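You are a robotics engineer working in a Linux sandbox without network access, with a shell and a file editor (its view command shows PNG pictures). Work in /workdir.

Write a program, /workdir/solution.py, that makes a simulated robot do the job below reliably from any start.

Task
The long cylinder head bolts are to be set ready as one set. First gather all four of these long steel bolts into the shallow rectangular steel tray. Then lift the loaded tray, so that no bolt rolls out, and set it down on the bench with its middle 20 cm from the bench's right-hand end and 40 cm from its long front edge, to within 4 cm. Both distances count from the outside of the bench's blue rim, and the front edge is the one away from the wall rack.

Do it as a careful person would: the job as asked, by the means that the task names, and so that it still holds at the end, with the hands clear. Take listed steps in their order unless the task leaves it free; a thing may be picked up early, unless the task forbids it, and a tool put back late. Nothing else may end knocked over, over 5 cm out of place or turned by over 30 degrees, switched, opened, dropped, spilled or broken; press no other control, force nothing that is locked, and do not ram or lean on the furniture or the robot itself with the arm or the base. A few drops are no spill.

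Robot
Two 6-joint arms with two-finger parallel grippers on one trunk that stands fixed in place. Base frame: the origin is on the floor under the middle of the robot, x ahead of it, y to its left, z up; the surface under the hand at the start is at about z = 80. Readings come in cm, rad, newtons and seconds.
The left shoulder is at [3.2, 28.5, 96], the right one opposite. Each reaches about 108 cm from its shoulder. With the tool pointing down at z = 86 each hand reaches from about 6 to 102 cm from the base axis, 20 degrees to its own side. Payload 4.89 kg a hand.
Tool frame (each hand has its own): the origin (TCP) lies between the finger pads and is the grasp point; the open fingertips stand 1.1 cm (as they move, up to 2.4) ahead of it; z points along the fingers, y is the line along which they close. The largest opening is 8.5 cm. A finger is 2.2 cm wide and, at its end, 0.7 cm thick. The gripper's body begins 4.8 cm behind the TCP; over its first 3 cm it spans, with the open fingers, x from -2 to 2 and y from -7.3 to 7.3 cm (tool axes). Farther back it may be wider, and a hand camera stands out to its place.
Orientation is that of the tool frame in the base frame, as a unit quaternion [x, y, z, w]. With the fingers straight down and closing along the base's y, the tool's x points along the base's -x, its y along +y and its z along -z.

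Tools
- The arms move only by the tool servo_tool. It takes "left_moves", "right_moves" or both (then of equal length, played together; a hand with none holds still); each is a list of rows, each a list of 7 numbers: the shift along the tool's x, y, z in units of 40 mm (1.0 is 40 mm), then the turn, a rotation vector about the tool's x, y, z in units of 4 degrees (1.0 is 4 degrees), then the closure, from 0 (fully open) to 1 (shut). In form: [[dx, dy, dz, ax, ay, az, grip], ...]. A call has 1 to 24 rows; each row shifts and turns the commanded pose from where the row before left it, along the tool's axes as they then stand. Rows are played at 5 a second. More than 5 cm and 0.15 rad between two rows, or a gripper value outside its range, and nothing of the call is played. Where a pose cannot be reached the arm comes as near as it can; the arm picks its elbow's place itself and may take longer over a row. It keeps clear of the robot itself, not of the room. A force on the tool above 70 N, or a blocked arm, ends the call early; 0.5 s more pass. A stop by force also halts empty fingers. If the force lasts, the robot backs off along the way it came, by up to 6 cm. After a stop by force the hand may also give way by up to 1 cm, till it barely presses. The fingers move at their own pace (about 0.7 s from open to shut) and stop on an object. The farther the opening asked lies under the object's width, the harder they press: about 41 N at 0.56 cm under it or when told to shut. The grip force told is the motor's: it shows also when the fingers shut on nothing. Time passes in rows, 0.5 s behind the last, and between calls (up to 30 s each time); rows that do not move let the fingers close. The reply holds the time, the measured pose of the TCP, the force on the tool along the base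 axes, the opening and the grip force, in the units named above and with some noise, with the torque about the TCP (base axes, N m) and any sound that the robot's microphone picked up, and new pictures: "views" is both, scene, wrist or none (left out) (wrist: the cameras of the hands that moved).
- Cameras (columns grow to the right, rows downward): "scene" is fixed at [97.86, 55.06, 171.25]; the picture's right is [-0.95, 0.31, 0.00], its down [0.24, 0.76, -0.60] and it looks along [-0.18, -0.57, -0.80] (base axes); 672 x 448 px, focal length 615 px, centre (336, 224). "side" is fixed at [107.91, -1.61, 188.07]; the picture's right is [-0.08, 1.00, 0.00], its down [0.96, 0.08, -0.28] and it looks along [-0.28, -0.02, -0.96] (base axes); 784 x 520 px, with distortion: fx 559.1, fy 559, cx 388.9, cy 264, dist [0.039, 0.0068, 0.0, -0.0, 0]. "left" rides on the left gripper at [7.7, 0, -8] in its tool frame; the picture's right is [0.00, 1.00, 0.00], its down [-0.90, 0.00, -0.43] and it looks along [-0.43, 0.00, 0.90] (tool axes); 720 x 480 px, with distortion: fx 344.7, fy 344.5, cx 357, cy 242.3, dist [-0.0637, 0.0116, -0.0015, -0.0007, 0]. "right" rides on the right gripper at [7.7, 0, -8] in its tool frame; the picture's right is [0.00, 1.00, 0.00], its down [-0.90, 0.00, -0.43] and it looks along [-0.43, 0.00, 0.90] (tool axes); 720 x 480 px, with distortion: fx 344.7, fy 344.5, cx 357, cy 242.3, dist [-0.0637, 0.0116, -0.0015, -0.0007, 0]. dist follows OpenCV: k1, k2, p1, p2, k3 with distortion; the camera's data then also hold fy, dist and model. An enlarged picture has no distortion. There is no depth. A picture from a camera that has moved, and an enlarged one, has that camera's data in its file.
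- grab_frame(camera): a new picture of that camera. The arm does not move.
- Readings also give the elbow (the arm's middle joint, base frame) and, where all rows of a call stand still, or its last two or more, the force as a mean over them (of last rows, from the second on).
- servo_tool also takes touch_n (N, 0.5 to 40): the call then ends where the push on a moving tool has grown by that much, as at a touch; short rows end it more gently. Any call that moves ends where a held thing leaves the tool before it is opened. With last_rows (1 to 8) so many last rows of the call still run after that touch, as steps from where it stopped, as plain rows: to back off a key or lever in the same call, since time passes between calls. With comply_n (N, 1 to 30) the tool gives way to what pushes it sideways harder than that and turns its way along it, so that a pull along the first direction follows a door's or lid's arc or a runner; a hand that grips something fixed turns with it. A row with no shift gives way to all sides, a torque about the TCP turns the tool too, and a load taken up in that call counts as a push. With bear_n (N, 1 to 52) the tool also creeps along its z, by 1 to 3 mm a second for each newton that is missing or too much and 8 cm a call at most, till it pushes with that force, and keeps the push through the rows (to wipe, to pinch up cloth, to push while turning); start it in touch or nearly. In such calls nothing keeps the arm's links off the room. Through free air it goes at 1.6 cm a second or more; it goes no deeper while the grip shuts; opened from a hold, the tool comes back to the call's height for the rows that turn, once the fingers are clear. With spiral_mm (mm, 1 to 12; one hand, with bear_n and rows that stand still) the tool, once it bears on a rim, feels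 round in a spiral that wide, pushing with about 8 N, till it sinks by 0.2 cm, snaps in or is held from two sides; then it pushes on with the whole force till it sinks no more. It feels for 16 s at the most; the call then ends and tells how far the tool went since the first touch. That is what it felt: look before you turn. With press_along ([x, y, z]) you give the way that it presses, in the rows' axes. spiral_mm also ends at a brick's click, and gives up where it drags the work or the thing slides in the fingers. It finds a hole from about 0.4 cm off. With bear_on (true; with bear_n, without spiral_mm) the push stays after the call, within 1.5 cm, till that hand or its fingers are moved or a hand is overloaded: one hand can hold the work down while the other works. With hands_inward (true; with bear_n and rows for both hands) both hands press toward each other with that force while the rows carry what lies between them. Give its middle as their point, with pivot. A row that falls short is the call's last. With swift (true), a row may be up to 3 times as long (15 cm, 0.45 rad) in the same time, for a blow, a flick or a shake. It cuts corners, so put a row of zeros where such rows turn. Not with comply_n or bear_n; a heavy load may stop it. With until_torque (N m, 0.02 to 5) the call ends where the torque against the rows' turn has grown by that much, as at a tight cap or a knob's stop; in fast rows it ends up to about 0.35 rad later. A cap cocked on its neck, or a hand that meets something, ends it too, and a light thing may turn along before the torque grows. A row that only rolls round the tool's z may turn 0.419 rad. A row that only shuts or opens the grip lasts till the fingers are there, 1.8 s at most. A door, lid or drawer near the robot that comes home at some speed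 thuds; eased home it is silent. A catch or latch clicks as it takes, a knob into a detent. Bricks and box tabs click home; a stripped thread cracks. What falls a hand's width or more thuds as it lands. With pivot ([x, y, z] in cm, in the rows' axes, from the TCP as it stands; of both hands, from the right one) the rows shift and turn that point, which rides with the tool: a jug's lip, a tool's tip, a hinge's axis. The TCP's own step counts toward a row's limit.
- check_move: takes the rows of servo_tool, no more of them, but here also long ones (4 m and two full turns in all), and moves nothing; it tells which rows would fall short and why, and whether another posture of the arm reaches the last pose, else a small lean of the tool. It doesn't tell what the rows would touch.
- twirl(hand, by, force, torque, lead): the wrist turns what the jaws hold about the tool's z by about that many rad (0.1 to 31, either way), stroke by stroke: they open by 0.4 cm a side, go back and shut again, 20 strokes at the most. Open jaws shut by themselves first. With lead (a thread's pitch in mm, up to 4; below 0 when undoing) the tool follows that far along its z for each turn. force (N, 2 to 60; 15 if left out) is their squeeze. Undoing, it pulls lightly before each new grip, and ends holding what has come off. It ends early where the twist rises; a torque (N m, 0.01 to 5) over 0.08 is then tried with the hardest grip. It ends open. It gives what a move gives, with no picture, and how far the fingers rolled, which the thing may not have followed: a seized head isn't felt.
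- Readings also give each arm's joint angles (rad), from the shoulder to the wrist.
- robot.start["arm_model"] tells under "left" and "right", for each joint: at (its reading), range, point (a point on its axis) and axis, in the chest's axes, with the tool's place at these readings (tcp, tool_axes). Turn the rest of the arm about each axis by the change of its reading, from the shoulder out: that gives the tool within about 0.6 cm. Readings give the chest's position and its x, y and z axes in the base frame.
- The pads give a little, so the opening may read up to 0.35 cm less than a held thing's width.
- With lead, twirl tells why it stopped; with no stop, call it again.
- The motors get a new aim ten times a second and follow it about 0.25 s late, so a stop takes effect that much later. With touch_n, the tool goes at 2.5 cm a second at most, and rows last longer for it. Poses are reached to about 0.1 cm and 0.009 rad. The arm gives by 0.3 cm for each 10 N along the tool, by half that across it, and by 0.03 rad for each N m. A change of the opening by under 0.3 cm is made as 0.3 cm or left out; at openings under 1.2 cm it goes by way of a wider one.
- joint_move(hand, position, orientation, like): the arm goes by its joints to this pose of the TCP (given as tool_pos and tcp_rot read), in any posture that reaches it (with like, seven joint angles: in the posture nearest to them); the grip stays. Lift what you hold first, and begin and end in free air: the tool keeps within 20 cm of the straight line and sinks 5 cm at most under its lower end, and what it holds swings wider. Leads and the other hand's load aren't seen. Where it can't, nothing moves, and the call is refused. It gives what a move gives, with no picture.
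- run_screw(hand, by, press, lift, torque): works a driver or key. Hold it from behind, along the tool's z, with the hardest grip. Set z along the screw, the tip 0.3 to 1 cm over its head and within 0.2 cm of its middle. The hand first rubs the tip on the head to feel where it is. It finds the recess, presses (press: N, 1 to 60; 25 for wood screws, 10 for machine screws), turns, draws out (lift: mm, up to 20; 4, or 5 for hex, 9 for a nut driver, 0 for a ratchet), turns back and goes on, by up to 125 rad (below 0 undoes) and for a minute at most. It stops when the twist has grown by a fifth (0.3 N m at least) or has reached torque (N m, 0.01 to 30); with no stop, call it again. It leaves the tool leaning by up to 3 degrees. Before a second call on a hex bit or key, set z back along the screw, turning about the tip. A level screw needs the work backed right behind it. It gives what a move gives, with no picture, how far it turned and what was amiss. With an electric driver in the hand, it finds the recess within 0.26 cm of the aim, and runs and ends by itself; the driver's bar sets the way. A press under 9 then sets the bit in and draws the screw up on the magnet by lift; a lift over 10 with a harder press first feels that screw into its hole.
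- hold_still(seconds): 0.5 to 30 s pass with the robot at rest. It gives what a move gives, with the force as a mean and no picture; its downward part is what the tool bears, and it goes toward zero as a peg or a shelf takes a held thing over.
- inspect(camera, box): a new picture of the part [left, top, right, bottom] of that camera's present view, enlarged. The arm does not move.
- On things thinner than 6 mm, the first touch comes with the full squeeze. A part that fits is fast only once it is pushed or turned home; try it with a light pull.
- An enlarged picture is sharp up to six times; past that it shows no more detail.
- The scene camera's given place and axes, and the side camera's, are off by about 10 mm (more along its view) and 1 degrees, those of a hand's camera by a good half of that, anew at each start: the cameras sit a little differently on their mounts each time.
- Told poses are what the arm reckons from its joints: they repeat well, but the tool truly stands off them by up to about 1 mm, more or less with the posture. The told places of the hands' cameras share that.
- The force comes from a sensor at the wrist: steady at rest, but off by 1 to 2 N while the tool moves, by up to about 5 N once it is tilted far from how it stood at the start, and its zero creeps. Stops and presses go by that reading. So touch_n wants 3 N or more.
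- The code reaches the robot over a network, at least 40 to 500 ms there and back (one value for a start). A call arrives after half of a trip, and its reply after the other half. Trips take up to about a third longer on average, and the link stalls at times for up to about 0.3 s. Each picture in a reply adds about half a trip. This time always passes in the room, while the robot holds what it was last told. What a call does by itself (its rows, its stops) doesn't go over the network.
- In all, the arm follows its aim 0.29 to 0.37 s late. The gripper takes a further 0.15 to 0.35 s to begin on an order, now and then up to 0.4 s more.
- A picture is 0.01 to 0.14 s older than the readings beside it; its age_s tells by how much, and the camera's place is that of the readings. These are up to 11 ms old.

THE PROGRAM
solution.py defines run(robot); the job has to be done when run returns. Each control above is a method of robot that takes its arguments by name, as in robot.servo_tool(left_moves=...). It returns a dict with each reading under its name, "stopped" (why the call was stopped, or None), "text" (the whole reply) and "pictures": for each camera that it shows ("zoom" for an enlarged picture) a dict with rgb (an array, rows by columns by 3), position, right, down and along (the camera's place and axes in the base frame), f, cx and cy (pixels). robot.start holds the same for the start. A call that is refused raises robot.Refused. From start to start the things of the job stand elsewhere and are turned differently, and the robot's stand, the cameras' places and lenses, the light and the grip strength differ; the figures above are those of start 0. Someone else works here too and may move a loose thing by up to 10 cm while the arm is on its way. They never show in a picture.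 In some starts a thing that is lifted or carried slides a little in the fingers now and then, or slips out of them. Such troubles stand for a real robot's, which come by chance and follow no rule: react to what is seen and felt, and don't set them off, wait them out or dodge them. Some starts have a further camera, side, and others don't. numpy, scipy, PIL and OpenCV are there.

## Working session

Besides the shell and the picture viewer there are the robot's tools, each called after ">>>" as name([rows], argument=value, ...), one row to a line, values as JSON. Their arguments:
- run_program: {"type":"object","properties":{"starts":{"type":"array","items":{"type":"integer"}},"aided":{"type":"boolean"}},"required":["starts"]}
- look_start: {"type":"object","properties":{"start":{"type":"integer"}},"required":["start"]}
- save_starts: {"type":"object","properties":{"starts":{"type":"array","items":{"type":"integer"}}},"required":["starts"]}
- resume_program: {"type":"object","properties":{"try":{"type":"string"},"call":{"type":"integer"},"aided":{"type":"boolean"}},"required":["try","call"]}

Start 0 reads:
time_s: 0.0
left_tool_pos: [52.81, 18.64, 105.3]
left_tcp_rot: [0.001, 1.0, 0.0, -0.001]
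left_ft_force: [0.0, 0.0, 0.0]
left_wrist_torque: [0.0, 0.0, 0.0]
left_gripper_width: 8.53
left_grip_force: 0.1
left_joint angles: [0.202, 0.056, 0.0, 1.744, 1.799, 1.571, 0.202]
left_elbow: [8.21, 40.81, 138.39]
right_tool_pos: [64.74, -21.73, 106.84]
right_tcp_rot: [0.0, 1.0, 0.0, 0.0]
right_ft_force: [0.0, 0.0, 0.0]
right_wrist_torque: [0.0, 0.0, 0.0]
right_gripper_width: 8.53
right_grip_force: 0.0
right_joint angles: [0.115, 0.284, 0.0, 1.433, 1.717, 1.571, 0.115]
right_elbow: [17.81, -39.9, 136.81]
chest position: [0.01, 0.0, 96.0]
chest axes: [[1.0, -0.0002, 0.0], [0.0002, 1.0, 0.0], [0.0, 0.0, 1.0]]
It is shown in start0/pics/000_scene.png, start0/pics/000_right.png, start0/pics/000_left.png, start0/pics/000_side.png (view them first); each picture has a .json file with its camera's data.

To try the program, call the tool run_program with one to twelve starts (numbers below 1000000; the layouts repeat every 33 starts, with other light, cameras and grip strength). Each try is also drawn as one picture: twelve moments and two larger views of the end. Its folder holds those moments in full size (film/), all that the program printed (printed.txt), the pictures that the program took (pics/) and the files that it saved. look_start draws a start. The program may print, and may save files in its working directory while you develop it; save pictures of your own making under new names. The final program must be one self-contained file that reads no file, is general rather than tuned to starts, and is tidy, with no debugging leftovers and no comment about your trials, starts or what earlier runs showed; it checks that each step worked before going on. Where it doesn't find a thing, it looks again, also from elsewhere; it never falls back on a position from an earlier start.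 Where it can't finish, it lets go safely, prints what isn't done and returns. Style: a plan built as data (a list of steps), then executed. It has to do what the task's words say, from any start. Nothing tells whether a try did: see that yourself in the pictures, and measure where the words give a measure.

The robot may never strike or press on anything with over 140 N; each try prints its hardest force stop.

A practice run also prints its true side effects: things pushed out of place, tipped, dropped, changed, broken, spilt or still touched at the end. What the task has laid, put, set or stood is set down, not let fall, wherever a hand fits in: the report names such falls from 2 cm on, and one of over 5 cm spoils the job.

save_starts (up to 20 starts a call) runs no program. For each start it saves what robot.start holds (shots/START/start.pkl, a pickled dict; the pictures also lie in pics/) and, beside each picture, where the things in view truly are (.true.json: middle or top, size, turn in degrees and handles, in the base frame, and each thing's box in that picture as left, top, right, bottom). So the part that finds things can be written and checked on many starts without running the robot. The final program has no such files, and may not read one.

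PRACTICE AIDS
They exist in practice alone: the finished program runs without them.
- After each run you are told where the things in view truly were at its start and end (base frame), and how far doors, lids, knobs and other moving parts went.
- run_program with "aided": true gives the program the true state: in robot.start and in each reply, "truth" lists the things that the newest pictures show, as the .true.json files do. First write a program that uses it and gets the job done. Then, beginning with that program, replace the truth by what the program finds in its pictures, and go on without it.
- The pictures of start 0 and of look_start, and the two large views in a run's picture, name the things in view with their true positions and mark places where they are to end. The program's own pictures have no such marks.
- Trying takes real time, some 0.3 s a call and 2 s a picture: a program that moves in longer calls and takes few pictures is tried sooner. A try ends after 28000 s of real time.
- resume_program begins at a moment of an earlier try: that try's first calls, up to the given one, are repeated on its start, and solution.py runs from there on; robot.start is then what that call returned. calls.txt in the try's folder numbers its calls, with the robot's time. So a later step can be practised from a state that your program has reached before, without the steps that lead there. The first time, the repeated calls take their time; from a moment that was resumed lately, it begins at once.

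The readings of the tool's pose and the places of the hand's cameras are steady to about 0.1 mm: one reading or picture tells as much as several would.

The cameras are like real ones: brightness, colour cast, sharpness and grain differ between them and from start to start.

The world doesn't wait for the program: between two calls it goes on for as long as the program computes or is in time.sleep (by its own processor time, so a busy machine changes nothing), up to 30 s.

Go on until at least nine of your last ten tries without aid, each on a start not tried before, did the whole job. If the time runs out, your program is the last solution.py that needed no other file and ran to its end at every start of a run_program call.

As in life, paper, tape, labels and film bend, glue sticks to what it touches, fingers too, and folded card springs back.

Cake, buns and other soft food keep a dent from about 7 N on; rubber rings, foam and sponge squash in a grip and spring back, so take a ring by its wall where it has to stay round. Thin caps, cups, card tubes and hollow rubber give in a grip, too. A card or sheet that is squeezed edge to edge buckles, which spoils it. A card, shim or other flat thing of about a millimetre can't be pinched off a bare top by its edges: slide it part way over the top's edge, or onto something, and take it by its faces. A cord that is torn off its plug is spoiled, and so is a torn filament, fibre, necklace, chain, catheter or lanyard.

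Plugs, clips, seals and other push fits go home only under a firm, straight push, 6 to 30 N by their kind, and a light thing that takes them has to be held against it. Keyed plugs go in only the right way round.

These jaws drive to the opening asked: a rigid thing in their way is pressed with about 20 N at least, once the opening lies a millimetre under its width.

```bash
cd /workdir; ls -laR . | head -50; cat start0/pics/*.json
```

```text
.:
total 16
drwxr-xr-x  4 agent agent 4096 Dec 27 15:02 .
drwxr-xr-x 22 root  root  4096 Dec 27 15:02 ..
drwxr-xr-x  2 agent agent 4096 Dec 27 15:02 pics
drwxr-xr-x  3 agent agent 4096 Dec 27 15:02 start0

./pics:
total 8
drwxr-xr-x 2 agent agent 4096 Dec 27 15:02 .
drwxr-xr-x 4 agent agent 4096 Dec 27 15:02 ..

./start0:
total 12
drwxr-xr-x 3 agent agent 4096 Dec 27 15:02 .
drwxr-xr-x 4 agent agent 4096 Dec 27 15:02 ..
drwxr-xr-x 2 agent agent 4096 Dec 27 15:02 pics

./start0/pics:
total 1772
drwxr-xr-x 2 agent agent   4096 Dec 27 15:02 .
drwxr-xr-x 3 agent agent   4096 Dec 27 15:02 ..
-rw-r--r-- 1 agent agent    275 Jan  1  1970 000_left.json
-rw-r--r-- 1 agent agent 384438 Jan  1  1970 000_left.png
-rw-r--r-- 1 agent agent    276 Jan  1  1970 000_right.json
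-rw-r--r-- 1 agent agent 415686 Jan  1  1970 000_right.png
-rw-r--r-- 1 agent agent    194 Jan  1  1970 000_scene.json
-rw-r--r-- 1 agent agent 458706 Jan  1  1970 000_scene.png
-rw-r--r-- 1 agent agent    268 Jan  1  1970 000_side.json
-rw-r--r-- 1 agent agent 527663 Jan  1  1970 000_side.png
{"position": [45.09, 18.71, 113.36], "right": [0.0024, 1.0, -0.0007], "down": [0.9035, -0.0019, 0.4284], "along": [0.4284, -0.0017, -0.9035], "f": 344.7, "cx": 357.0, "cy": 242.3, "fy": 344.5, "dist": [-0.0637, 0.0116, -0.0015, -0.0007, 0], "model": "radial", "age_s": 0.126}{"position": [57.07, -21.92, 114.75], "right": [0.0017, 1.0, -0.0005], "down": [0.9029, -0.0013, 0.4298], "along": [0.4298, -0.0012, -0.9029], "f": 344.7, "cx": 357.0, "cy": 242.3, "fy": 344.5, "dist": [-0.0637, 0.0116, -0.0015, -0.0007, 0], "model": "radial", "age_s": 0.098}{"position": [97.86, 55.06, 171.25], "right": [-0.9518, 0.3066, 0.0], "down": [0.2445, 0.759, -0.6035], "along": [-0.185, -0.5744, -0.7974], "f": 615.4, "cx": 336.0, "cy": 224.0, "age_s": 0.104}{"position": [107.91, -1.61, 188.07], "right": [-0.0845, 0.9964, 0.0], "down": [0.9573, 0.0812, -0.2774], "along": [-0.2764, -0.0234, -0.9607], "f": 559.1, "cx": 388.9, "cy": 264.0, "fy": 559.0, "dist": [0.039, 0.0068, 0.0, -0.0, 0], "model": "radial", "age_s": 0.129}
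```

View /workdir/start0/pics/000_scene.png

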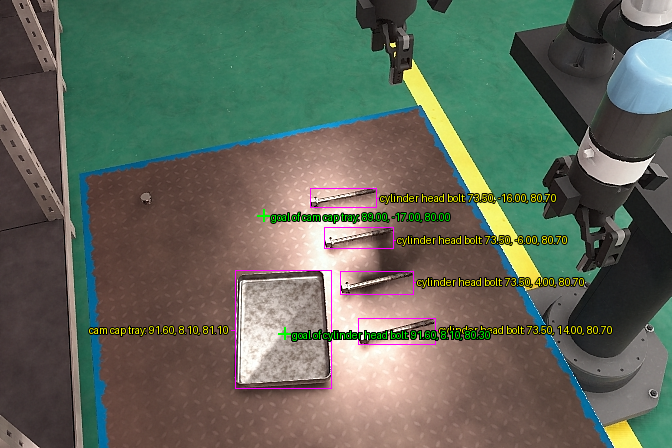

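View /workdir/start0/pics/000_side.png

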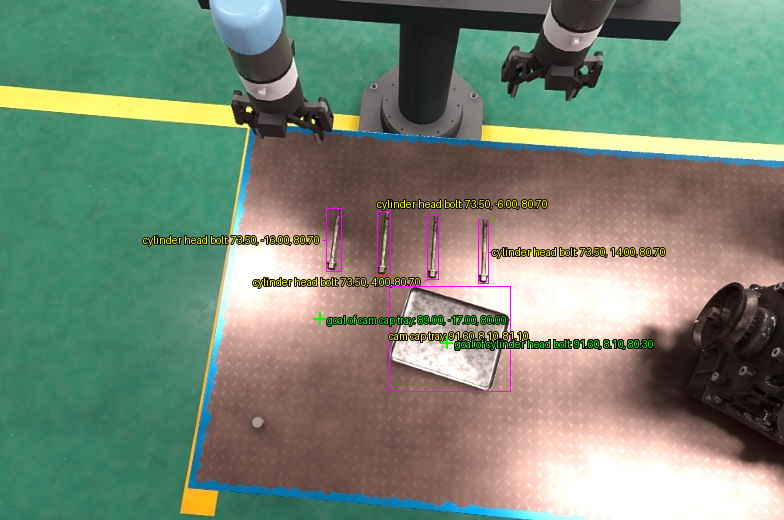

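View /workdir/start0/pics/000_left.png

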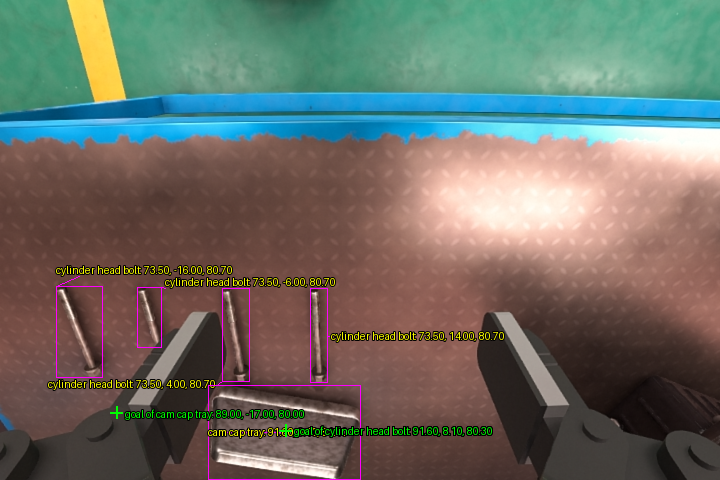

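View /workdir/start0/pics/000_right.png

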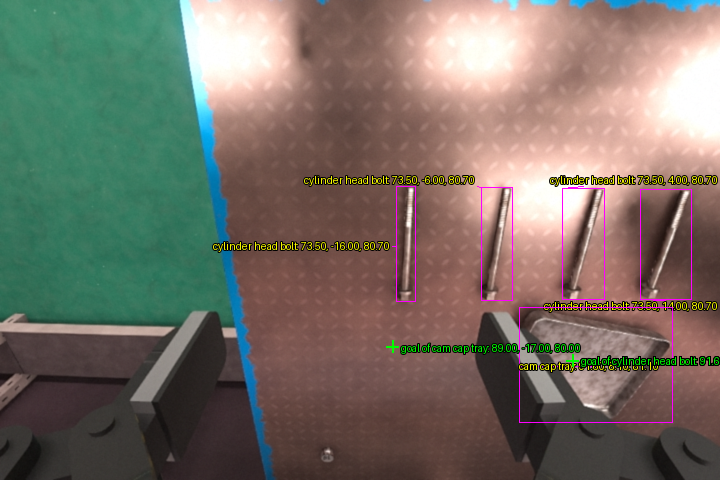

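>>> save_starts(starts=[0,1,2,3,4,5,6,7,8,9,10,11,12,13,14,15,16,17,18,19])

```text
shots/0: start.pkl, pics/000_scene.true.json, pics/000_right.true.json, pics/000_left.true.json, pics/000_side.true.json
shots/1: start.pkl, pics/000_scene.true.json, pics/000_right.true.json, pics/000_left.true.json, pics/000_side.true.json
shots/2: start.pkl, pics/000_scene.true.json, pics/000_right.true.json, pics/000_left.true.json, pics/000_side.true.json
shots/3: start.pkl, pics/000_scene.true.json, pics/000_right.true.json, pics/000_left.true.json, pics/000_side.true.json
shots/4: start.pkl, pics/000_scene.true.json, pics/000_right.true.json, pics/000_left.true.json, pics/000_side.true.json
shots/5: start.pkl, pics/000_scene.true.json, pics/000_right.true.json, pics/000_left.true.json, pics/000_side.true.json
shots/6: start.pkl, pics/000_scene.true.json, pics/000_right.true.json, pics/000_left.true.json, pics/000_side.true.json
shots/7: start.pkl, pics/000_scene.true.json, pics/000_right.true.json, pics/000_left.true.json, pics/000_side.true.json
shots/8: start.pkl, pics/000_scene.true.json, pics/000_right.true.json, pics/000_left.true.json, pics/000_side.true.json
shots/9: start.pkl, pics/000_scene.true.json, pics/000_right.true.json, pics/000_left.true.json, pics/000_side.true.json
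shots/10: start.pkl, pics/000_scene.true.json, pics/000_right.true.json, pics/000_left.true.json, pics/000_side.true.json
shots/11: start.pkl, pics/000_scene.true.json, pics/000_right.true.json, pics/000_left.true.json, pics/000_side.true.json
shots/12: start.pkl, pics/000_scene.true.json, pics/000_right.true.json, pics/000_left.true.json, pics/000_side.true.json
shots/13: start.pkl, pics/000_scene.true.json, pics/000_right.true.json, pics/000_left.true.json, pics/000_side.true.json
shots/14: start.pkl, pics/000_scene.true.json, pics/000_right.true.json, pics/000_left.true.json, pics/000_side.true.json
shots/15: start.pkl, pics/000_scene.true.json, pics/000_right.true.json, pics/000_left.true.json, pics/000_side.true.json
shots/16: start.pkl, pics/000_scene.true.json, pics/000_right.true.json, pics/000_left.true.json, pics/000_side.true.json
shots/17: start.pkl, pics/000_scene.true.json, pics/000_right.true.json, pics/000_left.true.json, pics/000_side.true.json
shots/18: start.pkl, pics/000_scene.true.json, pics/000_right.true.json, pics/000_left.true.json, pics/000_side.true.json
shots/19: start.pkl, pics/000_scene.true.json, pics/000_right.true.json, pics/000_left.true.json, pics/000_side.true.json
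```

```bash
cd /workdir; ls -R shots | head -40; nproc; free -g; python3 -c "import cv2, scipy, numpy, sys; print(cv2.__version__, scipy.__version__, numpy.__version__, sys.version)"; pip list 2>/dev/null | head -60
```

```text
shots:
0
1
10
11
12
13
14
15
16
17
18
19
2
3
4
5
6
7
8
9

shots/0:
pics
start.pkl

shots/0/pics:
000_left.json
000_left.png
000_left.true.json
000_right.json
000_right.png
000_right.true.json
000_scene.json
000_scene.png
000_scene.true.json
000_side.json
000_side.png
000_side.true.json

2
               total        used        free      shared  buff/cache   available
Mem:               3           0           3           0           0           3
Swap:              0           0           0
4.12.0 1.16.1 2.3.5 3.13.15 (main, Aug  5 2026, 12:25:43) [GCC 15.3.0]
```

```bash
cd /workdir; cat shots/0/pics/000_scene.true.json; echo; cat shots/0/pics/000_side.true.json; echo; python3 -c "
import pickle
s=pickle.load(open('shots/0/start.pkl','rb'))
for k,v in s.items():
    if k=='pictures':
        for c,p in v.items(): print(c,{a:(b if a!='rgb' else b.shape) for a,b in p.items()})
    else: print(k,repr(v))
"
```

```text
{"time_s": 0.0, "things": [{"name": "cylinder head bolt", "centre": [73.5, 14.0, 80.7], "size": [1.9, 1.9, 13.1], "yaw": -90.0, "tilt": 88, "foot_top_z": [79.5, 82.0], "box": [358, 318, 435, 344]}, {"name": "cam cap tray", "top": [91.6, 8.1, 80.3], "size": [18.4, 13.6], "yaw": 77.0}, {"name": "cylinder head bolt", "centre": [73.5, 4.0, 80.7], "size": [1.9, 1.9, 13.1], "yaw": -90.0, "tilt": 88, "foot_top_z": [79.5, 82.0], "box": [340, 271, 413, 294]}, {"name": "cylinder head bolt", "centre": [73.5, -6.0, 80.7], "size": [1.9, 1.9, 13.1], "yaw": -90.0, "tilt": 88, "foot_top_z": [79.5, 82.0], "box": [324, 227, 393, 248]}, {"name": "cylinder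 head bolt", "centre": [73.5, -16.0, 80.7], "size": [1.9, 1.9, 13.1], "yaw": -90.0, "tilt": 88, "foot_top_z": [79.5, 82.0], "box": [310, 188, 376, 207]}, {"name": "cam cap tray", "centre": [91.6, 8.1, 81.1], "size": [20.0, 15.0, 2.2], "yaw": 77.0, "tilt": 0, "foot_top_z": [80.0, 82.2], "box": [235, 270, 331, 388]}, {"name": "far end of the workbench", "top": [85.0, -1.0, 80.0], "size": [64.0, 66.0], "yaw": -90.0}]}
{"time_s": 0.0, "things": [{"name": "cylinder head bolt", "centre": [73.5, 14.0, 80.7], "size": [1.9, 1.9, 13.1], "yaw": -90.0, "tilt": 88, "foot_top_z": [79.5, 82.0], "box": [478, 219, 488, 283]}, {"name": "cam cap tray", "top": [91.6, 8.1, 80.3], "size": [18.4, 13.6], "yaw": 77.0}, {"name": "cylinder head bolt", "centre": [73.5, 4.0, 80.7], "size": [1.9, 1.9, 13.1], "yaw": -90.0, "tilt": 88, "foot_top_z": [79.5, 82.0], "box": [427, 215, 438, 279]}, {"name": "cylinder head bolt", "centre": [73.5, -6.0, 80.7], "size": [1.9, 1.9, 13.1], "yaw": -90.0, "tilt": 88, "foot_top_z": [79.5, 82.0], "box": [377, 211, 390, 275]}, {"name": "cylinder head bolt", "centre": [73.5, -16.0, 80.7], "size": [1.9, 1.9, 13.1], "yaw": -90.0, "tilt": 88, "foot_top_z": [79.5, 82.0], "box": [326, 208, 341, 271]}, {"name": "cam cap tray", "centre": [91.6, 8.1, 81.1], "size": [20.0, 15.0, 2.2], "yaw": 77.0, "tilt": 0, "foot_top_z": [80.0, 82.2], "box": [389, 286, 510, 391]}, {"name": "far end of the workbench", "top": [85.0, -1.0, 80.0], "size": [64.0, 66.0], "yaw": -90.0}]}
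stopped None
text 'time_s: 0.0\nleft_tool_pos: [52.81, 18.64, 105.3]\nleft_tcp_rot: [0.001, 1.0, 0.0, -0.001]\nleft_ft_force: [0.0, 0.0, 0.0]\nleft_wrist_torque: [0.0, 0.0, 0.0]\nleft_gripper_width: 8.53\nleft_grip_force: 0.1\nleft_joint angles: [0.202, 0.056, 0.0, 1.744, 1.799, 1.571, 0.202]\nleft_elbow: [8.21, 40.81, 138.39]\nright_tool_pos: [64.74, -21.73, 106.84]\nright_tcp_rot: [0.0, 1.0, 0.0, 0.0]\nright_ft_force: [0.0, 0.0, 0.0]\nright_wrist_torque: [0.0, 0.0, 0.0]\nright_gripper_width: 8.53\nright_grip_force: 0.0\nright_joint angles: [0.115, 0.284, 0.0, 1.433, 1.717, 1.571, 0.115]\nright_elbow: [17.81, -39.9, 136.81]\nchest position: [0.01, 0.0, 96.0]\nchest axes: [[1.0, -0.0002, 0.0], [0.0002, 1.0, 0.0], [0.0, 0.0, 1.0]]'
time_s 0.0
left_tool_pos [52.81, 18.64, 105.3]
left_tcp_rot [0.001, 1.0, 0.0, -0.001]
left_ft_force [0.0, 0.0, 0.0]
left_wrist_torque [0.0, 0.0, 0.0]
left_gripper_width 8.53
left_grip_force 0.1
left_joint angles [0.202, 0.056, 0.0, 1.744, 1.799, 1.571, 0.202]
left_elbow [8.21, 40.81, 138.39]
right_tool_pos [64.74, -21.73, 106.84]
right_tcp_rot [0.0, 1.0, 0.0, 0.0]
right_ft_force [0.0, 0.0, 0.0]
right_wrist_torque [0.0, 0.0, 0.0]
right_gripper_width 8.53
right_grip_force 0.0
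right_joint angles [0.115, 0.284, 0.0, 1.433, 1.717, 1.571, 0.115]
right_elbow [17.81, -39.9, 136.81]
chest position [0.01, 0.0, 96.0]
chest axes [[1.0, -0.0002, 0.0], [0.0002, 1.0, 0.0], [0.0, 0.0, 1.0]]
scene {'position': array([ 97.86,  55.06, 171.25]), 'right': array([-0.9518,  0.3066,  0.    ]), 'down': array([ 0.2445,  0.759 , -0.6035]), 'along': array([-0.185 , -0.5744, -0.7974]), 'f': 615.4, 'cx': 336.0, 'cy': 224.0, 'age_s': 0.104, 'rgb': (448, 672, 3)}
right {'position': array([ 57.07, -21.92, 114.75]), 'right': array([ 1.7e-03,  1.0e+00, -5.0e-04]), 'down': array([ 0.9029, -0.0013,  0.4298]), 'along': array([ 0.4298, -0.0012, -0.9029]), 'f': 344.7, 'cx': 357.0, 'cy': 242.3, 'fy': 344.5, 'dist': array([-0.0637,  0.0116, -0.0015, -0.0007,  0.    ]), 'model': 'radial', 'age_s': 0.098, 'rgb': (480, 720, 3)}
left {'position': array([ 45.09,  18.71, 113.36]), 'right': array([ 2.4e-03,  1.0e+00, -7.0e-04]), 'down': array([ 0.9035, -0.0019,  0.4284]), 'along': array([ 0.4284, -0.0017, -0.9035]), 'f': 344.7, 'cx': 357.0, 'cy': 242.3, 'fy': 344.5, 'dist': array([-0.0637,  0.0116, -0.0015, -0.0007,  0.    ]), 'model': 'radial', 'age_s': 0.126, 'rgb': (480, 720, 3)}
side {'position': array([107.91,  -1.61, 188.07]), 'right': array([-0.0845,  0.9964,  0.    ]), 'down': array([ 0.9573,  0.0812, -0.2774]), 'along': array([-0.2764, -0.0234, -0.9607]), 'f': 559.1, 'cx': 388.9, 'cy': 264.0, 'fy': 559.0, 'dist': array([ 0.039 ,  0.0068,  0.    , -0.    ,  0.    ]), 'model': 'radial', 'age_s': 0.129, 'rgb': (520, 784, 3)}
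arm_model {'left': {'at': [0.20316, 0.05655, 0.0, 1.74358, 1.79856, 1.57027, 0.20246], 'range': [[-2.96706, 2.96706], [-1.65806, 1.95477], [0.0, 0.0], [0.03491, 2.86234], [-1.15192, 4.76475], [-2.96706, 2.96706], [-3.05433, 3.05433]], 'point': [[6.0, 42.0, 0.0], [3.22, 28.48, 0.0], [3.22, 28.48, 0.0], [8.21, 40.83, 42.43], [45.6, 33.13, 33.52], [43.04, 20.69, 33.52], [52.82, 18.67, 23.51]], 'axis': [[0.0, 0.0, -1.0], [0.2018, 0.9794, 0.0], [0.0, 0.0, 0.0], [0.2018, 0.9794, 0.0], [-0.2018, -0.9794, 0.0], [0.9794, -0.2018, -0.0015], [0.0015, 0.0002, 1.0]], 'slides': [False, False, False, False, False, False, False], 'tcp': [52.8, 18.66, 9.3], 'tool_axes': [[-1.0, 0.0007, 0.0015], [0.0007, 1.0, -0.0002], [-0.0015, -0.0002, -1.0]]}, 'right': {'at': [0.11519, 0.28431, 0.0, 1.43361, 1.71793, 1.57097, 0.11537], 'range': [[-2.96706, 2.96706], [-1.65806, 1.95477], [0.0, 0.0], [0.03491, 2.86234], [-1.15192, 4.76475], [-2.96706, 2.96706], [-3.05433, 3.05433]], 'point': [[6.0, -42.0, 0.0], [4.41, -28.29, 0.0], [4.41, -28.29, 0.0], [17.76, -39.93, 40.79], [56.28, -35.48, 35.05], [54.82, -22.86, 35.05], [64.76, -21.72, 25.05]], 'axis': [[0.0, 0.0, 1.0], [-0.1149, 0.9934, 0.0], [0.0, 0.0, 0.0], [-0.1149, 0.9934, 0.0], [0.1149, -0.9934, 0.0], [-0.9934, -0.1149, 0.0], [0.0, -0.0001, -1.0]], 'slides': [False, False, False, False, False, False, False], 'tcp': [64.76, -21.72, 10.84], 'tool_axes': [[-1.0, 0.0003, 0.0], [0.0003, 1.0, -0.0001], [0.0, -0.0001, -1.0]]}}
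```

>>> save_starts(starts=[20,21,22])

```text
shots/20: start.pkl, pics/000_scene.true.json, pics/000_right.true.json, pics/000_left.true.json, pics/000_side.true.json
shots/21: start.pkl, pics/000_scene.true.json, pics/000_right.true.json, pics/000_left.true.json, pics/000_side.true.json
shots/22: start.pkl, pics/000_scene.true.json, pics/000_right.true.json, pics/000_left.true.json, pics/000_side.true.json
```

```bash
cd /workdir; mkdir -p dev; cat > dev/summ.py <<'E'
import pickle, json, glob, os, numpy as np, cv2
for i in range(23):
    s=pickle.load(open(f'shots/{i}/start.pkl','rb'))
    print(i, 'L',s['left_tool_pos'],s['left_tcp_rot'],'R',s['right_tool_pos'],s['right_tcp_rot'],'chest',s['chest position'], list(s['pictures']))
    print('   scene',s['pictures']['scene']['position'],s['pictures']['scene']['along'], s['pictures']['scene']['f'], s['pictures']['scene']['rgb'].shape, 'hand f', s['pictures']['left']['f'], s['pictures']['left']['rgb'].shape)
    seen={}
    for f in glob.glob(f'shots/{i}/pics/*.true.json'):
        for t in json.load(open(f))['things']:
            seen[(t['name'],tuple(t.get('centre',t.get('top'))))]=t
    for k,t in sorted(seen.items()):
        print('     ',k,t['size'],t['yaw'],t.get('tilt'))
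E
python3 dev/summ.py
```

```text
0 L [52.81, 18.64, 105.3] [0.001, 1.0, 0.0, -0.001] R [64.74, -21.73, 106.84] [0.0, 1.0, 0.0, 0.0] chest [0.01, 0.0, 96.0] ['scene', 'right', 'left', 'side']
   scene [ 97.86  55.06 171.25] [-0.185  -0.5744 -0.7974] 615.4 (448, 672, 3) hand f 344.7 (480, 720, 3)
      ('cam cap tray', (91.6, 8.1, 80.3)) [18.4, 13.6] 77.0 None
      ('cam cap tray', (91.6, 8.1, 81.1)) [20.0, 15.0, 2.2] 77.0 0
      ('cylinder head bolt', (73.5, -16.0, 80.7)) [1.9, 1.9, 13.1] -90.0 88
      ('cylinder head bolt', (73.5, -6.0, 80.7)) [1.9, 1.9, 13.1] -90.0 88
      ('cylinder head bolt', (73.5, 4.0, 80.7)) [1.9, 1.9, 13.1] -90.0 88
      ('cylinder head bolt', (73.5, 14.0, 80.7)) [1.9, 1.9, 13.1] -90.0 88
      ('far end of the workbench', (85.0, -1.0, 80.0)) [64.0, 66.0] -90.0 None
1 L [53.22, 17.45, 113.73] [0.0, 1.0, 0.0, 0.0] R [52.45, -19.71, 107.42] [0.0, 1.0, 0.001, 0.0] chest [-0.0, -0.01, 96.01] ['scene', 'right', 'left', 'side']
   scene [152.43  41.35 145.03] [-0.7077 -0.4876 -0.5113] 615.0 (448, 672, 3) hand f 344.7 (480, 720, 3)
      ('cam cap tray', (90.8, 10.4, 80.3)) [18.4, 13.6] -85.0 None
      ('cam cap tray', (90.8, 10.4, 81.1)) [20.0, 15.0, 2.2] -85.0 0
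      ('cylinder head bolt', (73.5, -16.0, 80.7)) [1.9, 1.9, 13.1] -90.0 88
      ('cylinder head bolt', (73.5, -6.0, 80.7)) [1.9, 1.9, 13.1] -90.0 88
      ('cylinder head bolt', (73.5, 4.0, 80.7)) [1.9, 1.9, 13.1] -90.0 88
      ('cylinder head bolt', (73.5, 14.0, 80.7)) [1.9, 1.9, 13.1] -90.0 88
      ('far end of the workbench', (85.0, -1.0, 80.0)) [64.0, 66.0] -90.0 None
2 L [63.66, 35.66, 109.07] [0.002, 1.0, 0.001, 0.0] R [59.76, -22.07, 104.42] [0.0, 1.0, 0.0, 0.0] chest [0.0, 0.01, 96.0] ['scene', 'right', 'left', 'side']
   scene [129.44 -49.38 159.52] [-0.4897  0.4248 -0.7614] 400.8 (448, 672, 3) hand f 344.7 (480, 720, 3)
      ('cam cap tray', (92.0, 14.6, 80.3)) [18.4, 13.6] 79.0 None
      ('cam cap tray', (92.0, 14.6, 81.1)) [20.0, 15.0, 2.2] 79.0 0
      ('cylinder head bolt', (73.5, -11.0, 80.7)) [1.9, 1.9, 13.1] -90.0 88
      ('cylinder head bolt', (73.5, -1.0, 80.7)) [1.9, 1.9, 13.1] -90.0 88
      ('cylinder head bolt', (73.5, 9.0, 80.7)) [1.9, 1.9, 13.1] -90.0 88
      ('cylinder head bolt', (73.5, 19.0, 80.7)) [1.9, 1.9, 13.1] -90.0 88
      ('far end of the workbench', (85.0, 4.0, 80.0)) [64.0, 66.0] -90.0 None
3 L [61.9, 27.02, 106.43] [0.0, 1.0, 0.0, 0.0] R [54.91, -25.71, 112.55] [0.0, 1.0, 0.0, 0.0] chest [0.02, -0.01, 96.0] ['scene', 'right', 'left', 'side']
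   scene [115.97  42.77 171.47] [-0.3837 -0.5316 -0.7551] 615.4 (448, 672, 3) hand f 344.7 (480, 720, 3)
      ('cam cap tray', (90.4, 5.1, 80.3)) [18.4, 13.6] -86.0 None
      ('cam cap tray', (90.4, 5.1, 81.1)) [20.0, 15.0, 2.2] -86.0 0
      ('cylinder head bolt', (73.5, -21.0, 80.7)) [1.9, 1.9, 13.1] -90.0 88
      ('cylinder head bolt', (73.5, -11.0, 80.7)) [1.9, 1.9, 13.1] -90.0 88
      ('cylinder head bolt', (73.5, -1.0, 80.7)) [1.9, 1.9, 13.1] -90.0 88
      ('cylinder head bolt', (73.5, 9.0, 80.7)) [1.9, 1.9, 13.1] -90.0 88
      ('far end of the workbench', (85.0, -6.0, 80.0)) [64.0, 66.0] -90.0 None
4 L [58.38, 22.51, 113.43] [0.0, 1.0, -0.001, 0.0] R [57.03, -27.4, 112.46] [0.0, 1.0, 0.0, 0.0] chest [0.0, -0.0, 96.0] ['scene', 'right', 'left', 'side']
   scene [141.36 -16.44 170.65] [-0.564   0.0755 -0.8223] 447.8 (448, 672, 3) hand f 344.7 (480, 720, 3)
      ('cam cap tray', (90.6, 2.1, 80.3)) [18.4, 13.6] -92.0 None
      ('cam cap tray', (90.6, 2.1, 81.1)) [20.0, 15.0, 2.2] -92.0 0
      ('cylinder head bolt', (73.5, -21.0, 80.7)) [1.9, 1.9, 13.1] -90.0 88
      ('cylinder head bolt', (73.5, -11.0, 80.7)) [1.9, 1.9, 13.1] -90.0 88
      ('cylinder head bolt', (73.5, -1.0, 80.7)) [1.9, 1.9, 13.1] -90.0 88
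      ('cylinder head bolt', (73.5, 9.0, 80.7)) [1.9, 1.9, 13.1] -90.0 88
      ('far end of the workbench', (85.0, -6.0, 80.0)) [64.0, 66.0] -90.0 None
5 L [52.19, 20.53, 113.11] [0.0, 1.0, 0.0, 0.0] R [66.0, -29.64, 108.97] [0.002, 1.0, -0.001, 0.0] chest [0.0, -0.0, 95.97] ['scene', 'right', 'left', 'side']
   scene [147.82  -9.65 160.67] [-0.6888 -0.0201 -0.7247] 506.2 (448, 672, 3) hand f 344.7 (480, 720, 3)
      ('cam cap tray', (86.9, 5.2, 80.3)) [18.4, 13.6] -79.0 None
      ('cam cap tray', (86.9, 5.2, 81.1)) [20.0, 15.0, 2.2] -79.0 0
      ('cylinder head bolt', (68.5, -21.0, 80.7)) [1.9, 1.9, 13.1] -90.0 88
      ('cylinder head bolt', (68.5, -11.0, 80.7)) [1.9, 1.9, 13.1] -90.0 88
      ('cylinder head bolt', (68.5, -1.0, 80.7)) [1.9, 1.9, 13.1] -90.0 88
      ('cylinder head bolt', (68.5, 9.0, 80.7)) [1.9, 1.9, 13.1] -90.0 88
      ('far end of the workbench', (80.0, -6.0, 80.0)) [64.0, 66.0] -90.0 None
6 L [53.46, 16.85, 103.39] [0.0, 1.0, 0.0, 0.0] R [59.19, -21.51, 107.24] [0.001, 1.0, 0.001, 0.001] chest [0.0, 0.0, 95.99] ['scene', 'right', 'left', 'side']
   scene [131.86  61.68 142.44] [-0.5642 -0.6627 -0.4925] 604.0 (448, 672, 3) hand f 344.7 (480, 720, 3)
      ('cam cap tray', (86.3, 7.1, 80.3)) [18.4, 13.6] 77.0 None
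      ('cam cap tray', (86.3, 7.1, 81.1)) [20.0, 15.0, 2.2] 77.0 0
      ('cylinder head bolt', (68.5, -16.0, 80.7)) [1.9, 1.9, 13.1] -90.0 88
      ('cylinder head bolt', (68.5, -6.0, 80.7)) [1.9, 1.9, 13.1] -90.0 88
      ('cylinder head bolt', (68.5, 4.0, 80.7)) [1.9, 1.9, 13.1] -90.0 88
      ('cylinder head bolt', (68.5, 14.0, 80.7)) [1.9, 1.9, 13.1] -90.0 88
      ('far end of the workbench', (80.0, -1.0, 80.0)) [64.0, 66.0] -90.0 None
7 L [51.59, 21.94, 112.17] [0.0, 1.0, 0.0, 0.0] R [62.72, -31.69, 105.98] [0.0, 1.0, 0.0, 0.0] chest [0.0, -0.01, 95.99] ['scene', 'right', 'left', 'side']
   scene [128.2  -57.53 157.58] [-0.4963  0.461  -0.7356] 386.1 (448, 672, 3) hand f 344.7 (480, 720, 3)
      ('cam cap tray', (92.5, 10.9, 80.3)) [18.4, 13.6] -9.0 None
      ('cam cap tray', (92.5, 10.9, 81.1)) [20.0, 15.0, 2.2] -9.0 0
      ('cylinder head bolt', (73.5, -16.0, 80.7)) [1.9, 1.9, 13.1] -90.0 88
      ('cylinder head bolt', (73.5, -6.0, 80.7)) [1.9, 1.9, 13.1] -90.0 88
      ('cylinder head bolt', (73.5, 4.0, 80.7)) [1.9, 1.9, 13.1] -90.0 88
      ('cylinder head bolt', (73.5, 14.0, 80.7)) [1.9, 1.9, 13.1] -90.0 88
      ('far end of the workbench', (85.0, -1.0, 80.0)) [64.0, 66.0] -90.0 None
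8 L [60.51, 21.22, 107.85] [0.001, 1.0, 0.0, 0.0] R [50.33, -24.68, 111.05] [0.0, 1.0, 0.001, 0.0] chest [0.0, -0.03, 96.0] ['scene', 'right', 'left', 'side']
   scene [123.49  54.5  161.  ] [-0.4035 -0.6408 -0.6531] 615.4 (448, 672, 3) hand f 344.7 (480, 720, 3)
      ('cam cap tray', (97.3, 2.7, 80.3)) [18.4, 13.6] -86.0 None
      ('cam cap tray', (97.3, 2.7, 81.1)) [20.0, 15.0, 2.2] -86.0 0
      ('cylinder head bolt', (78.5, -21.0, 80.7)) [1.9, 1.9, 13.1] -90.0 88
      ('cylinder head bolt', (78.5, -11.0, 80.7)) [1.9, 1.9, 13.1] -90.0 88
      ('cylinder head bolt', (78.5, -1.0, 80.7)) [1.9, 1.9, 13.1] -90.0 88
      ('cylinder head bolt', (78.5, 9.0, 80.7)) [1.9, 1.9, 13.1] -90.0 88
      ('far end of the workbench', (90.0, -6.0, 80.0)) [64.0, 66.0] -90.0 None
9 L [53.27, 17.53, 103.86] [0.0, 1.0, 0.0, 0.0] R [60.85, -28.96, 108.94] [0.0, 1.0, 0.0, -0.001] chest [-0.0, 0.01, 96.0] ['scene', 'right', 'left', 'side']
   scene [ 78.34  64.62 158.92] [ 0.0012 -0.69   -0.7239] 570.6 (448, 672, 3) hand f 344.7 (480, 720, 3)
      ('cam cap tray', (97.8, 5.4, 80.3)) [18.4, 13.6] -87.0 None
      ('cam cap tray', (97.8, 5.4, 81.1)) [20.0, 15.0, 2.2] -87.0 0
      ('cylinder head bolt', (78.5, -21.0, 80.7)) [1.9, 1.9, 13.1] -90.0 88
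      ('cylinder head bolt', (78.5, -11.0, 80.7)) [1.9, 1.9, 13.1] -90.0 88
      ('cylinder head bolt', (78.5, -1.0, 80.7)) [1.9, 1.9, 13.1] -90.0 88
      ('cylinder head bolt', (78.5, 9.0, 80.7)) [1.9, 1.9, 13.1] -90.0 88
      ('far end of the workbench', (90.0, -6.0, 80.0)) [64.0, 66.0] -90.0 None
10 L [54.79, 23.18, 109.85] [0.0, 1.0, 0.0, 0.0] R [53.03, -18.25, 104.73] [0.001, 1.0, 0.0, 0.0] chest [0.01, 0.01, 96.0] ['scene', 'right', 'left', 'side']
   scene [117.88  68.98 152.47] [-0.4057 -0.6927 -0.5963] 615.4 (448, 672, 3) hand f 344.7 (480, 720, 3)
      ('cam cap tray', (84.6, 14.1, 80.3)) [18.4, 13.6] -93.0 None
      ('cam cap tray', (84.6, 14.1, 81.1)) [20.0, 15.0, 2.2] -93.0 0
      ('cylinder head bolt', (68.5, -11.0, 80.7)) [1.9, 1.9, 13.1] -90.0 88
      ('cylinder head bolt', (68.5, -1.0, 80.7)) [1.9, 1.9, 13.1] -90.0 88
      ('cylinder head bolt', (68.5, 9.0, 80.7)) [1.9, 1.9, 13.1] -90.0 88
      ('cylinder head bolt', (68.5, 19.0, 80.7)) [1.9, 1.9, 13.1] -90.0 88
      ('far end of the workbench', (80.0, 4.0, 80.0)) [64.0, 66.0] -90.0 None
11 L [62.15, 24.22, 106.18] [0.0, 1.0, 0.0, 0.0] R [49.64, -26.05, 108.37] [0.001, 1.0, 0.0, 0.0] chest [-0.01, 0.01, 96.0] ['scene', 'right', 'left', 'side']
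   scene [ 90.13 -66.2  169.05] [-0.128   0.5577 -0.8201] 463.1 (448, 672, 3) hand f 344.7 (480, 720, 3)
      ('cam cap tray', (92.7, 3.3, 80.3)) [18.4, 13.6] -74.0 None
      ('cam cap tray', (92.7, 3.3, 81.1)) [20.0, 15.0, 2.2] -74.0 0
      ('cylinder head bolt', (73.5, -21.0, 80.7)) [1.9, 1.9, 13.1] -90.0 88
      ('cylinder head bolt', (73.5, -11.0, 80.7)) [1.9, 1.9, 13.1] -90.0 88
      ('cylinder head bolt', (73.5, -1.0, 80.7)) [1.9, 1.9, 13.1] -90.0 88
      ('cylinder head bolt', (73.5, 9.0, 80.7)) [1.9, 1.9, 13.1] -90.0 88
      ('far end of the workbench', (85.0, -6.0, 80.0)) [64.0, 66.0] -90.0 None
12 L [50.54, 24.18, 105.11] [0.001, 1.0, 0.0, -0.001] R [50.81, -23.62, 108.95] [0.001, 1.0, 0.0, 0.0] chest [-0.01, -0.0, 95.99] ['scene', 'right', 'left', 'side']
   scene [141.53 -53.56 149.24] [-0.6009  0.4178 -0.6814] 433.6 (448, 672, 3) hand f 344.7 (480, 720, 3)
      ('cam cap tray', (91.9, 10.5, 80.3)) [18.4, 13.6] 107.0 None
      ('cam cap tray', (91.9, 10.5, 81.1)) [20.0, 15.0, 2.2] 107.0 0
      ('cylinder head bolt', (73.5, -16.0, 80.7)) [1.9, 1.9, 13.1] -90.0 88
      ('cylinder head bolt', (73.5, -6.0, 80.7)) [1.9, 1.9, 13.1] -90.0 88
      ('cylinder head bolt', (73.5, 4.0, 80.7)) [1.9, 1.9, 13.1] -90.0 88
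      ('cylinder head bolt', (73.5, 14.0, 80.7)) [1.9, 1.9, 13.1] -90.0 88
      ('far end of the workbench', (85.0, -1.0, 80.0)) [64.0, 66.0] -90.0 None
13 L [61.81, 20.63, 111.52] [0.0, 1.0, 0.0, 0.001] R [62.2, -27.09, 104.15] [0.001, 1.0, 0.001, 0.0] chest [-0.02, 0.01, 96.0] ['scene', 'right', 'left', 'side']
   scene [141.7   24.93 168.32] [-0.5798 -0.3687 -0.7266] 615.4 (448, 672, 3) hand f 344.7 (480, 720, 3)
      ('cam cap tray', (96.6, 3.1, 80.3)) [18.4, 13.6] 84.0 None
      ('cam cap tray', (96.6, 3.1, 81.1)) [20.0, 15.0, 2.2] 84.0 0
      ('cylinder head bolt', (78.5, -21.0, 80.7)) [1.9, 1.9, 13.1] -90.0 88
      ('cylinder head bolt', (78.5, -11.0, 80.7)) [1.9, 1.9, 13.1] -90.0 88
      ('cylinder head bolt', (78.5, -1.0, 80.7)) [1.9, 1.9, 13.1] -90.0 88
      ('cylinder head bolt', (78.5, 9.0, 80.7)) [1.9, 1.9, 13.1] -90.0 88
      ('far end of the workbench', (90.0, -6.0, 80.0)) [64.0, 66.0] -90.0 None
14 L [64.36, 23.28, 108.63] [0.002, 1.0, 0.0, 0.0] R [65.6, -30.41, 104.49] [0.0, 1.0, 0.0, 0.0] chest [-0.0, 0.01, 96.02] ['scene', 'right', 'left', 'side']
   scene [140.96 -44.63 161.95] [-0.5326  0.3218 -0.7828] 412.9 (448, 672, 3) hand f 344.7 (480, 720, 3)
      ('cam cap tray', (97.7, 10.1, 80.3)) [18.4, 13.6] -101.0 None
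      ('cam cap tray', (97.7, 10.1, 81.1)) [20.0, 15.0, 2.2] -101.0 0
      ('cylinder head bolt', (78.5, -16.0, 80.7)) [1.9, 1.9, 13.1] -90.0 88
      ('cylinder head bolt', (78.5, -6.0, 80.7)) [1.9, 1.9, 13.1] -90.0 88
      ('cylinder head bolt', (78.5, 4.0, 80.7)) [1.9, 1.9, 13.1] -90.0 88
      ('cylinder head bolt', (78.5, 14.0, 80.7)) [1.9, 1.9, 13.1] -90.0 88
      ('far end of the workbench', (90.0, -1.0, 80.0)) [64.0, 66.0] -90.0 None
15 L [58.81, 33.3, 111.67] [0.0, 1.0, 0.0, 0.0] R [63.51, -28.18, 110.52] [0.0, 1.0, 0.0, -0.001] chest [-0.01, -0.01, 96.0] ['scene', 'right', 'left', 'side']
   scene [136.15 -20.51 171.17] [-0.5297  0.1306 -0.8381] 425.3 (448, 672, 3) hand f 344.7 (480, 720, 3)
      ('cam cap tray', (91.0, 14.0, 80.3)) [18.4, 13.6] -90.0 None
      ('cam cap tray', (91.0, 14.0, 81.1)) [20.0, 15.0, 2.2] -90.0 0
      ('cylinder head bolt', (73.5, -11.0, 80.7)) [1.9, 1.9, 13.1] -90.0 88
      ('cylinder head bolt', (73.5, -1.0, 80.7)) [1.9, 1.9, 13.1] -90.0 88
      ('cylinder head bolt', (73.5, 9.0, 80.7)) [1.9, 1.9, 13.1] -90.0 88
      ('cylinder head bolt', (73.5, 19.0, 80.7)) [1.9, 1.9, 13.1] -90.0 88
      ('far end of the workbench', (85.0, 4.0, 80.0)) [64.0, 66.0] -90.0 None
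16 L [68.74, 36.11, 106.09] [0.001, 1.0, 0.0, 0.0] R [50.21, -24.9, 114.12] [0.0, 1.0, 0.0, 0.0] chest [0.0, 0.0, 96.0] ['scene', 'right', 'left', 'side']
   scene [159.09  20.21 152.86] [-0.7768 -0.239  -0.5827] 580.5 (448, 672, 3) hand f 344.7 (480, 720, 3)
      ('cam cap tray', (91.5, 8.7, 80.3)) [18.4, 13.6] 0.0 None
      ('cam cap tray', (91.5, 8.7, 81.1)) [20.0, 15.0, 2.2] 0.0 0
      ('cylinder head bolt', (73.5, -16.0, 80.7)) [1.9, 1.9, 13.1] -90.0 88
      ('cylinder head bolt', (73.5, -6.0, 80.7)) [1.9, 1.9, 13.1] -90.0 88
      ('cylinder head bolt', (73.5, 4.0, 80.7)) [1.9, 1.9, 13.1] -90.0 88
      ('cylinder head bolt', (73.5, 14.0, 80.7)) [1.9, 1.9, 13.1] -90.0 88
      ('far end of the workbench', (85.0, -1.0, 80.0)) [64.0, 66.0] -90.0 None
      ('used oil filter', (103.2, 56.0, 110.0)) [6.2, 6.3, 7.6] -115.0 0
17 L [51.74, 21.58, 112.31] [0.0, 1.0, 0.0, -0.001] R [52.36, -20.02, 113.84] [0.0, 1.0, 0.0, 0.0] chest [-0.02, 0.0, 96.0] ['scene', 'right', 'left', 'side']
   scene [125.68 -57.48 159.42] [-0.4697  0.4662 -0.7497] 383.3 (448, 672, 3) hand f 344.7 (480, 720, 3)
      ('cam cap tray', (92.9, 9.7, 80.3)) [18.4, 13.6] -174.0 None
      ('cam cap tray', (92.9, 9.7, 81.1)) [20.0, 15.0, 2.2] -174.0 0
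      ('cylinder head bolt', (73.5, -16.0, 80.7)) [1.9, 1.9, 13.1] -90.0 88
      ('cylinder head bolt', (73.5, -6.0, 80.7)) [1.9, 1.9, 13.1] -90.0 88
      ('cylinder head bolt', (73.5, 4.0, 80.7)) [1.9, 1.9, 13.1] -90.0 88
      ('cylinder head bolt', (73.5, 14.0, 80.7)) [1.9, 1.9, 13.1] -90.0 88
      ('far end of the workbench', (85.0, -1.0, 80.0)) [64.0, 66.0] -90.0 None
18 L [62.19, 27.15, 109.62] [0.0, 1.0, -0.001, 0.0] R [53.54, -31.18, 109.36] [0.001, 1.0, 0.0, 0.001] chest [-0.0, 0.02, 96.01] ['scene', 'right', 'left', 'side']
   scene [121.26  33.15 172.09] [-0.4896 -0.4455 -0.7496] 606.9 (448, 672, 3) hand f 344.7 (480, 720, 3)
      ('cam cap tray', (84.7, 2.9, 80.3)) [18.4, 13.6] 89.0 None
      ('cam cap tray', (84.7, 2.9, 81.1)) [20.0, 15.0, 2.2] 89.0 0
      ('cylinder head bolt', (68.5, -21.0, 80.7)) [1.9, 1.9, 13.1] -90.0 88
      ('cylinder head bolt', (68.5, -11.0, 80.7)) [1.9, 1.9, 13.1] -90.0 88
      ('cylinder head bolt', (68.5, -1.0, 80.7)) [1.9, 1.9, 13.1] -90.0 88
      ('cylinder head bolt', (68.5, 9.0, 80.7)) [1.9, 1.9, 13.1] -90.0 88
      ('far end of the workbench', (80.0, -6.0, 80.0)) [64.0, 66.0] -90.0 None
19 L [53.97, 15.09, 111.68] [0.0, 1.0, 0.0, 0.0] R [63.36, -37.12, 106.35] [0.0, 1.0, -0.001, 0.0] chest [0.01, 0.0, 96.01] ['scene', 'right', 'left', 'side']
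   scene [ 90.23  54.01 169.65] [-0.1086 -0.6086 -0.786 ] 559.9 (448, 672, 3) hand f 344.7 (480, 720, 3)
      ('cam cap tray', (96.0, 4.0, 80.3)) [18.4, 13.6] -90.0 None
      ('cam cap tray', (96.0, 4.0, 81.1)) [20.0, 15.0, 2.2] -90.0 0
      ('cylinder head bolt', (78.5, -21.0, 80.7)) [1.9, 1.9, 13.1] -90.0 88
      ('cylinder head bolt', (78.5, -11.0, 80.7)) [1.9, 1.9, 13.1] -90.0 88
      ('cylinder head bolt', (78.5, -1.0, 80.7)) [1.9, 1.9, 13.1] -90.0 88
      ('cylinder head bolt', (78.5, 9.0, 80.7)) [1.9, 1.9, 13.1] -90.0 88
      ('far end of the workbench', (90.0, -6.0, 80.0)) [64.0, 66.0] -90.0 None
20 L [51.62, 21.77, 111.11] [0.001, 1.0, 0.0, -0.001] R [50.83, -23.65, 112.53] [0.001, 1.0, 0.0, 0.0] chest [0.01, -0.01, 96.0] ['scene', 'right', 'left', 'side']
   scene [128.36 -46.99 169.  ] [-0.4757  0.3134 -0.8219] 373.5 (448, 672, 3) hand f 344.7 (480, 720, 3)
      ('cam cap tray', (91.0, 4.0, 80.3)) [18.4, 13.6] -90.0 None
      ('cam cap tray', (91.0, 4.0, 81.1)) [20.0, 15.0, 2.2] -90.0 0
      ('cylinder head bolt', (73.5, -21.0, 80.7)) [1.9, 1.9, 13.1] -90.0 88
      ('cylinder head bolt', (73.5, -11.0, 80.7)) [1.9, 1.9, 13.1] -90.0 88
      ('cylinder head bolt', (73.5, -1.0, 80.7)) [1.9, 1.9, 13.1] -90.0 88
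      ('cylinder head bolt', (73.5, 9.0, 80.7)) [1.9, 1.9, 13.1] -90.0 88
      ('far end of the workbench', (85.0, -6.0, 80.0)) [64.0, 66.0] -90.0 None
21 L [66.38, 31.93, 109.73] [0.002, 1.0, 0.0, 0.0] R [52.13, -20.63, 114.15] [0.0, 1.0, -0.001, 0.0] chest [-0.01, -0.0, 96.0] ['scene', 'right', 'left', 'side']
   scene [142.09 -49.12 147.11] [-0.6368  0.3984 -0.6602] 442.8 (448, 672, 3) hand f 344.7 (480, 720, 3)
      ('cam cap tray', (86.0, 9.0, 80.3)) [18.4, 13.6] -90.0 None
      ('cam cap tray', (86.0, 9.0, 81.1)) [20.0, 15.0, 2.2] -90.0 0
      ('cylinder head bolt', (68.5, -16.0, 80.7)) [1.9, 1.9, 13.1] -90.0 88
      ('cylinder head bolt', (68.5, -6.0, 80.7)) [1.9, 1.9, 13.1] -90.0 88
      ('cylinder head bolt', (68.5, 4.0, 80.7)) [1.9, 1.9, 13.1] -90.0 88
      ('cylinder head bolt', (68.5, 14.0, 80.7)) [1.9, 1.9, 13.1] -90.0 88
      ('far end of the workbench', (80.0, -1.0, 80.0)) [64.0, 66.0] -90.0 None
      ('used oil filter', (98.2, 56.0, 110.0)) [6.2, 6.3, 7.6] -115.0 0
22 L [67.87, 36.05, 108.65] [0.001, 1.0, 0.0, 0.0] R [58.49, -22.01, 105.14] [0.0, 1.0, 0.0, 0.0] chest [-0.01, -0.0, 96.02] ['scene', 'right', 'left', 'side']
   scene [155.87 -31.47 150.4 ] [-0.6875  0.2754 -0.6719] 456.6 (448, 672, 3) hand f 344.7 (480, 720, 3)
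      ('cam cap tray', (91.0, 9.0, 80.3)) [18.4, 13.6] -90.0 None
      ('cam cap tray', (91.0, 9.0, 81.1)) [20.0, 15.0, 2.2] -90.0 0
      ('cylinder head bolt', (73.5, -16.0, 80.7)) [1.9, 1.9, 13.1] -90.0 88
      ('cylinder head bolt', (73.5, -6.0, 80.7)) [1.9, 1.9, 13.1] -90.0 88
      ('cylinder head bolt', (73.5, 4.0, 80.7)) [1.9, 1.9, 13.1] -90.0 88
      ('cylinder head bolt', (73.5, 14.0, 80.7)) [1.9, 1.9, 13.1] -90.0 88
      ('far end of the workbench', (85.0, -1.0, 80.0)) [64.0, 66.0] -90.0 None
      ('used oil filter', (103.2, 56.0, 110.0)) [6.2, 6.3, 7.6] -115.0 0
```

```bash
cd /workdir; cat > dev/mont.py <<'E'
import sys, cv2, numpy as np
def mont(files,out,cols=3,w=660):
    ims=[]
    for f in files:
        im=cv2.imread(f) if isinstance(f,str) else f
        if im is None: im=np.zeros((440,660,3),np.uint8)
        im=cv2.resize(im,(w,w*2//3),interpolation=cv2.INTER_AREA)
        if isinstance(f,str): cv2.putText(im,f[-32:],(4,14),0,0.5,(0,255,255),1)
        ims.append(im)
    while len(ims)%cols: ims.append(np.zeros_like(ims[0]))
    cv2.imwrite(out,np.vstack([np.hstack(ims[i:i+cols]) for i in range(0,len(ims),cols)]))
if __name__=='__main__':
    mont(sys.argv[4:],sys.argv[1],int(sys.argv[2]),int(sys.argv[3]))
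E
python3 dev/mont.py dev/m1.png 4 500 $(for i in $(seq 0 11); do echo shots/$i/pics/000_scene.png; done)
python3 dev/mont.py dev/m2.png 4 500 $(for i in $(seq 12 22); do echo shots/$i/pics/000_scene.png; done)
```

```text
(no output)
```

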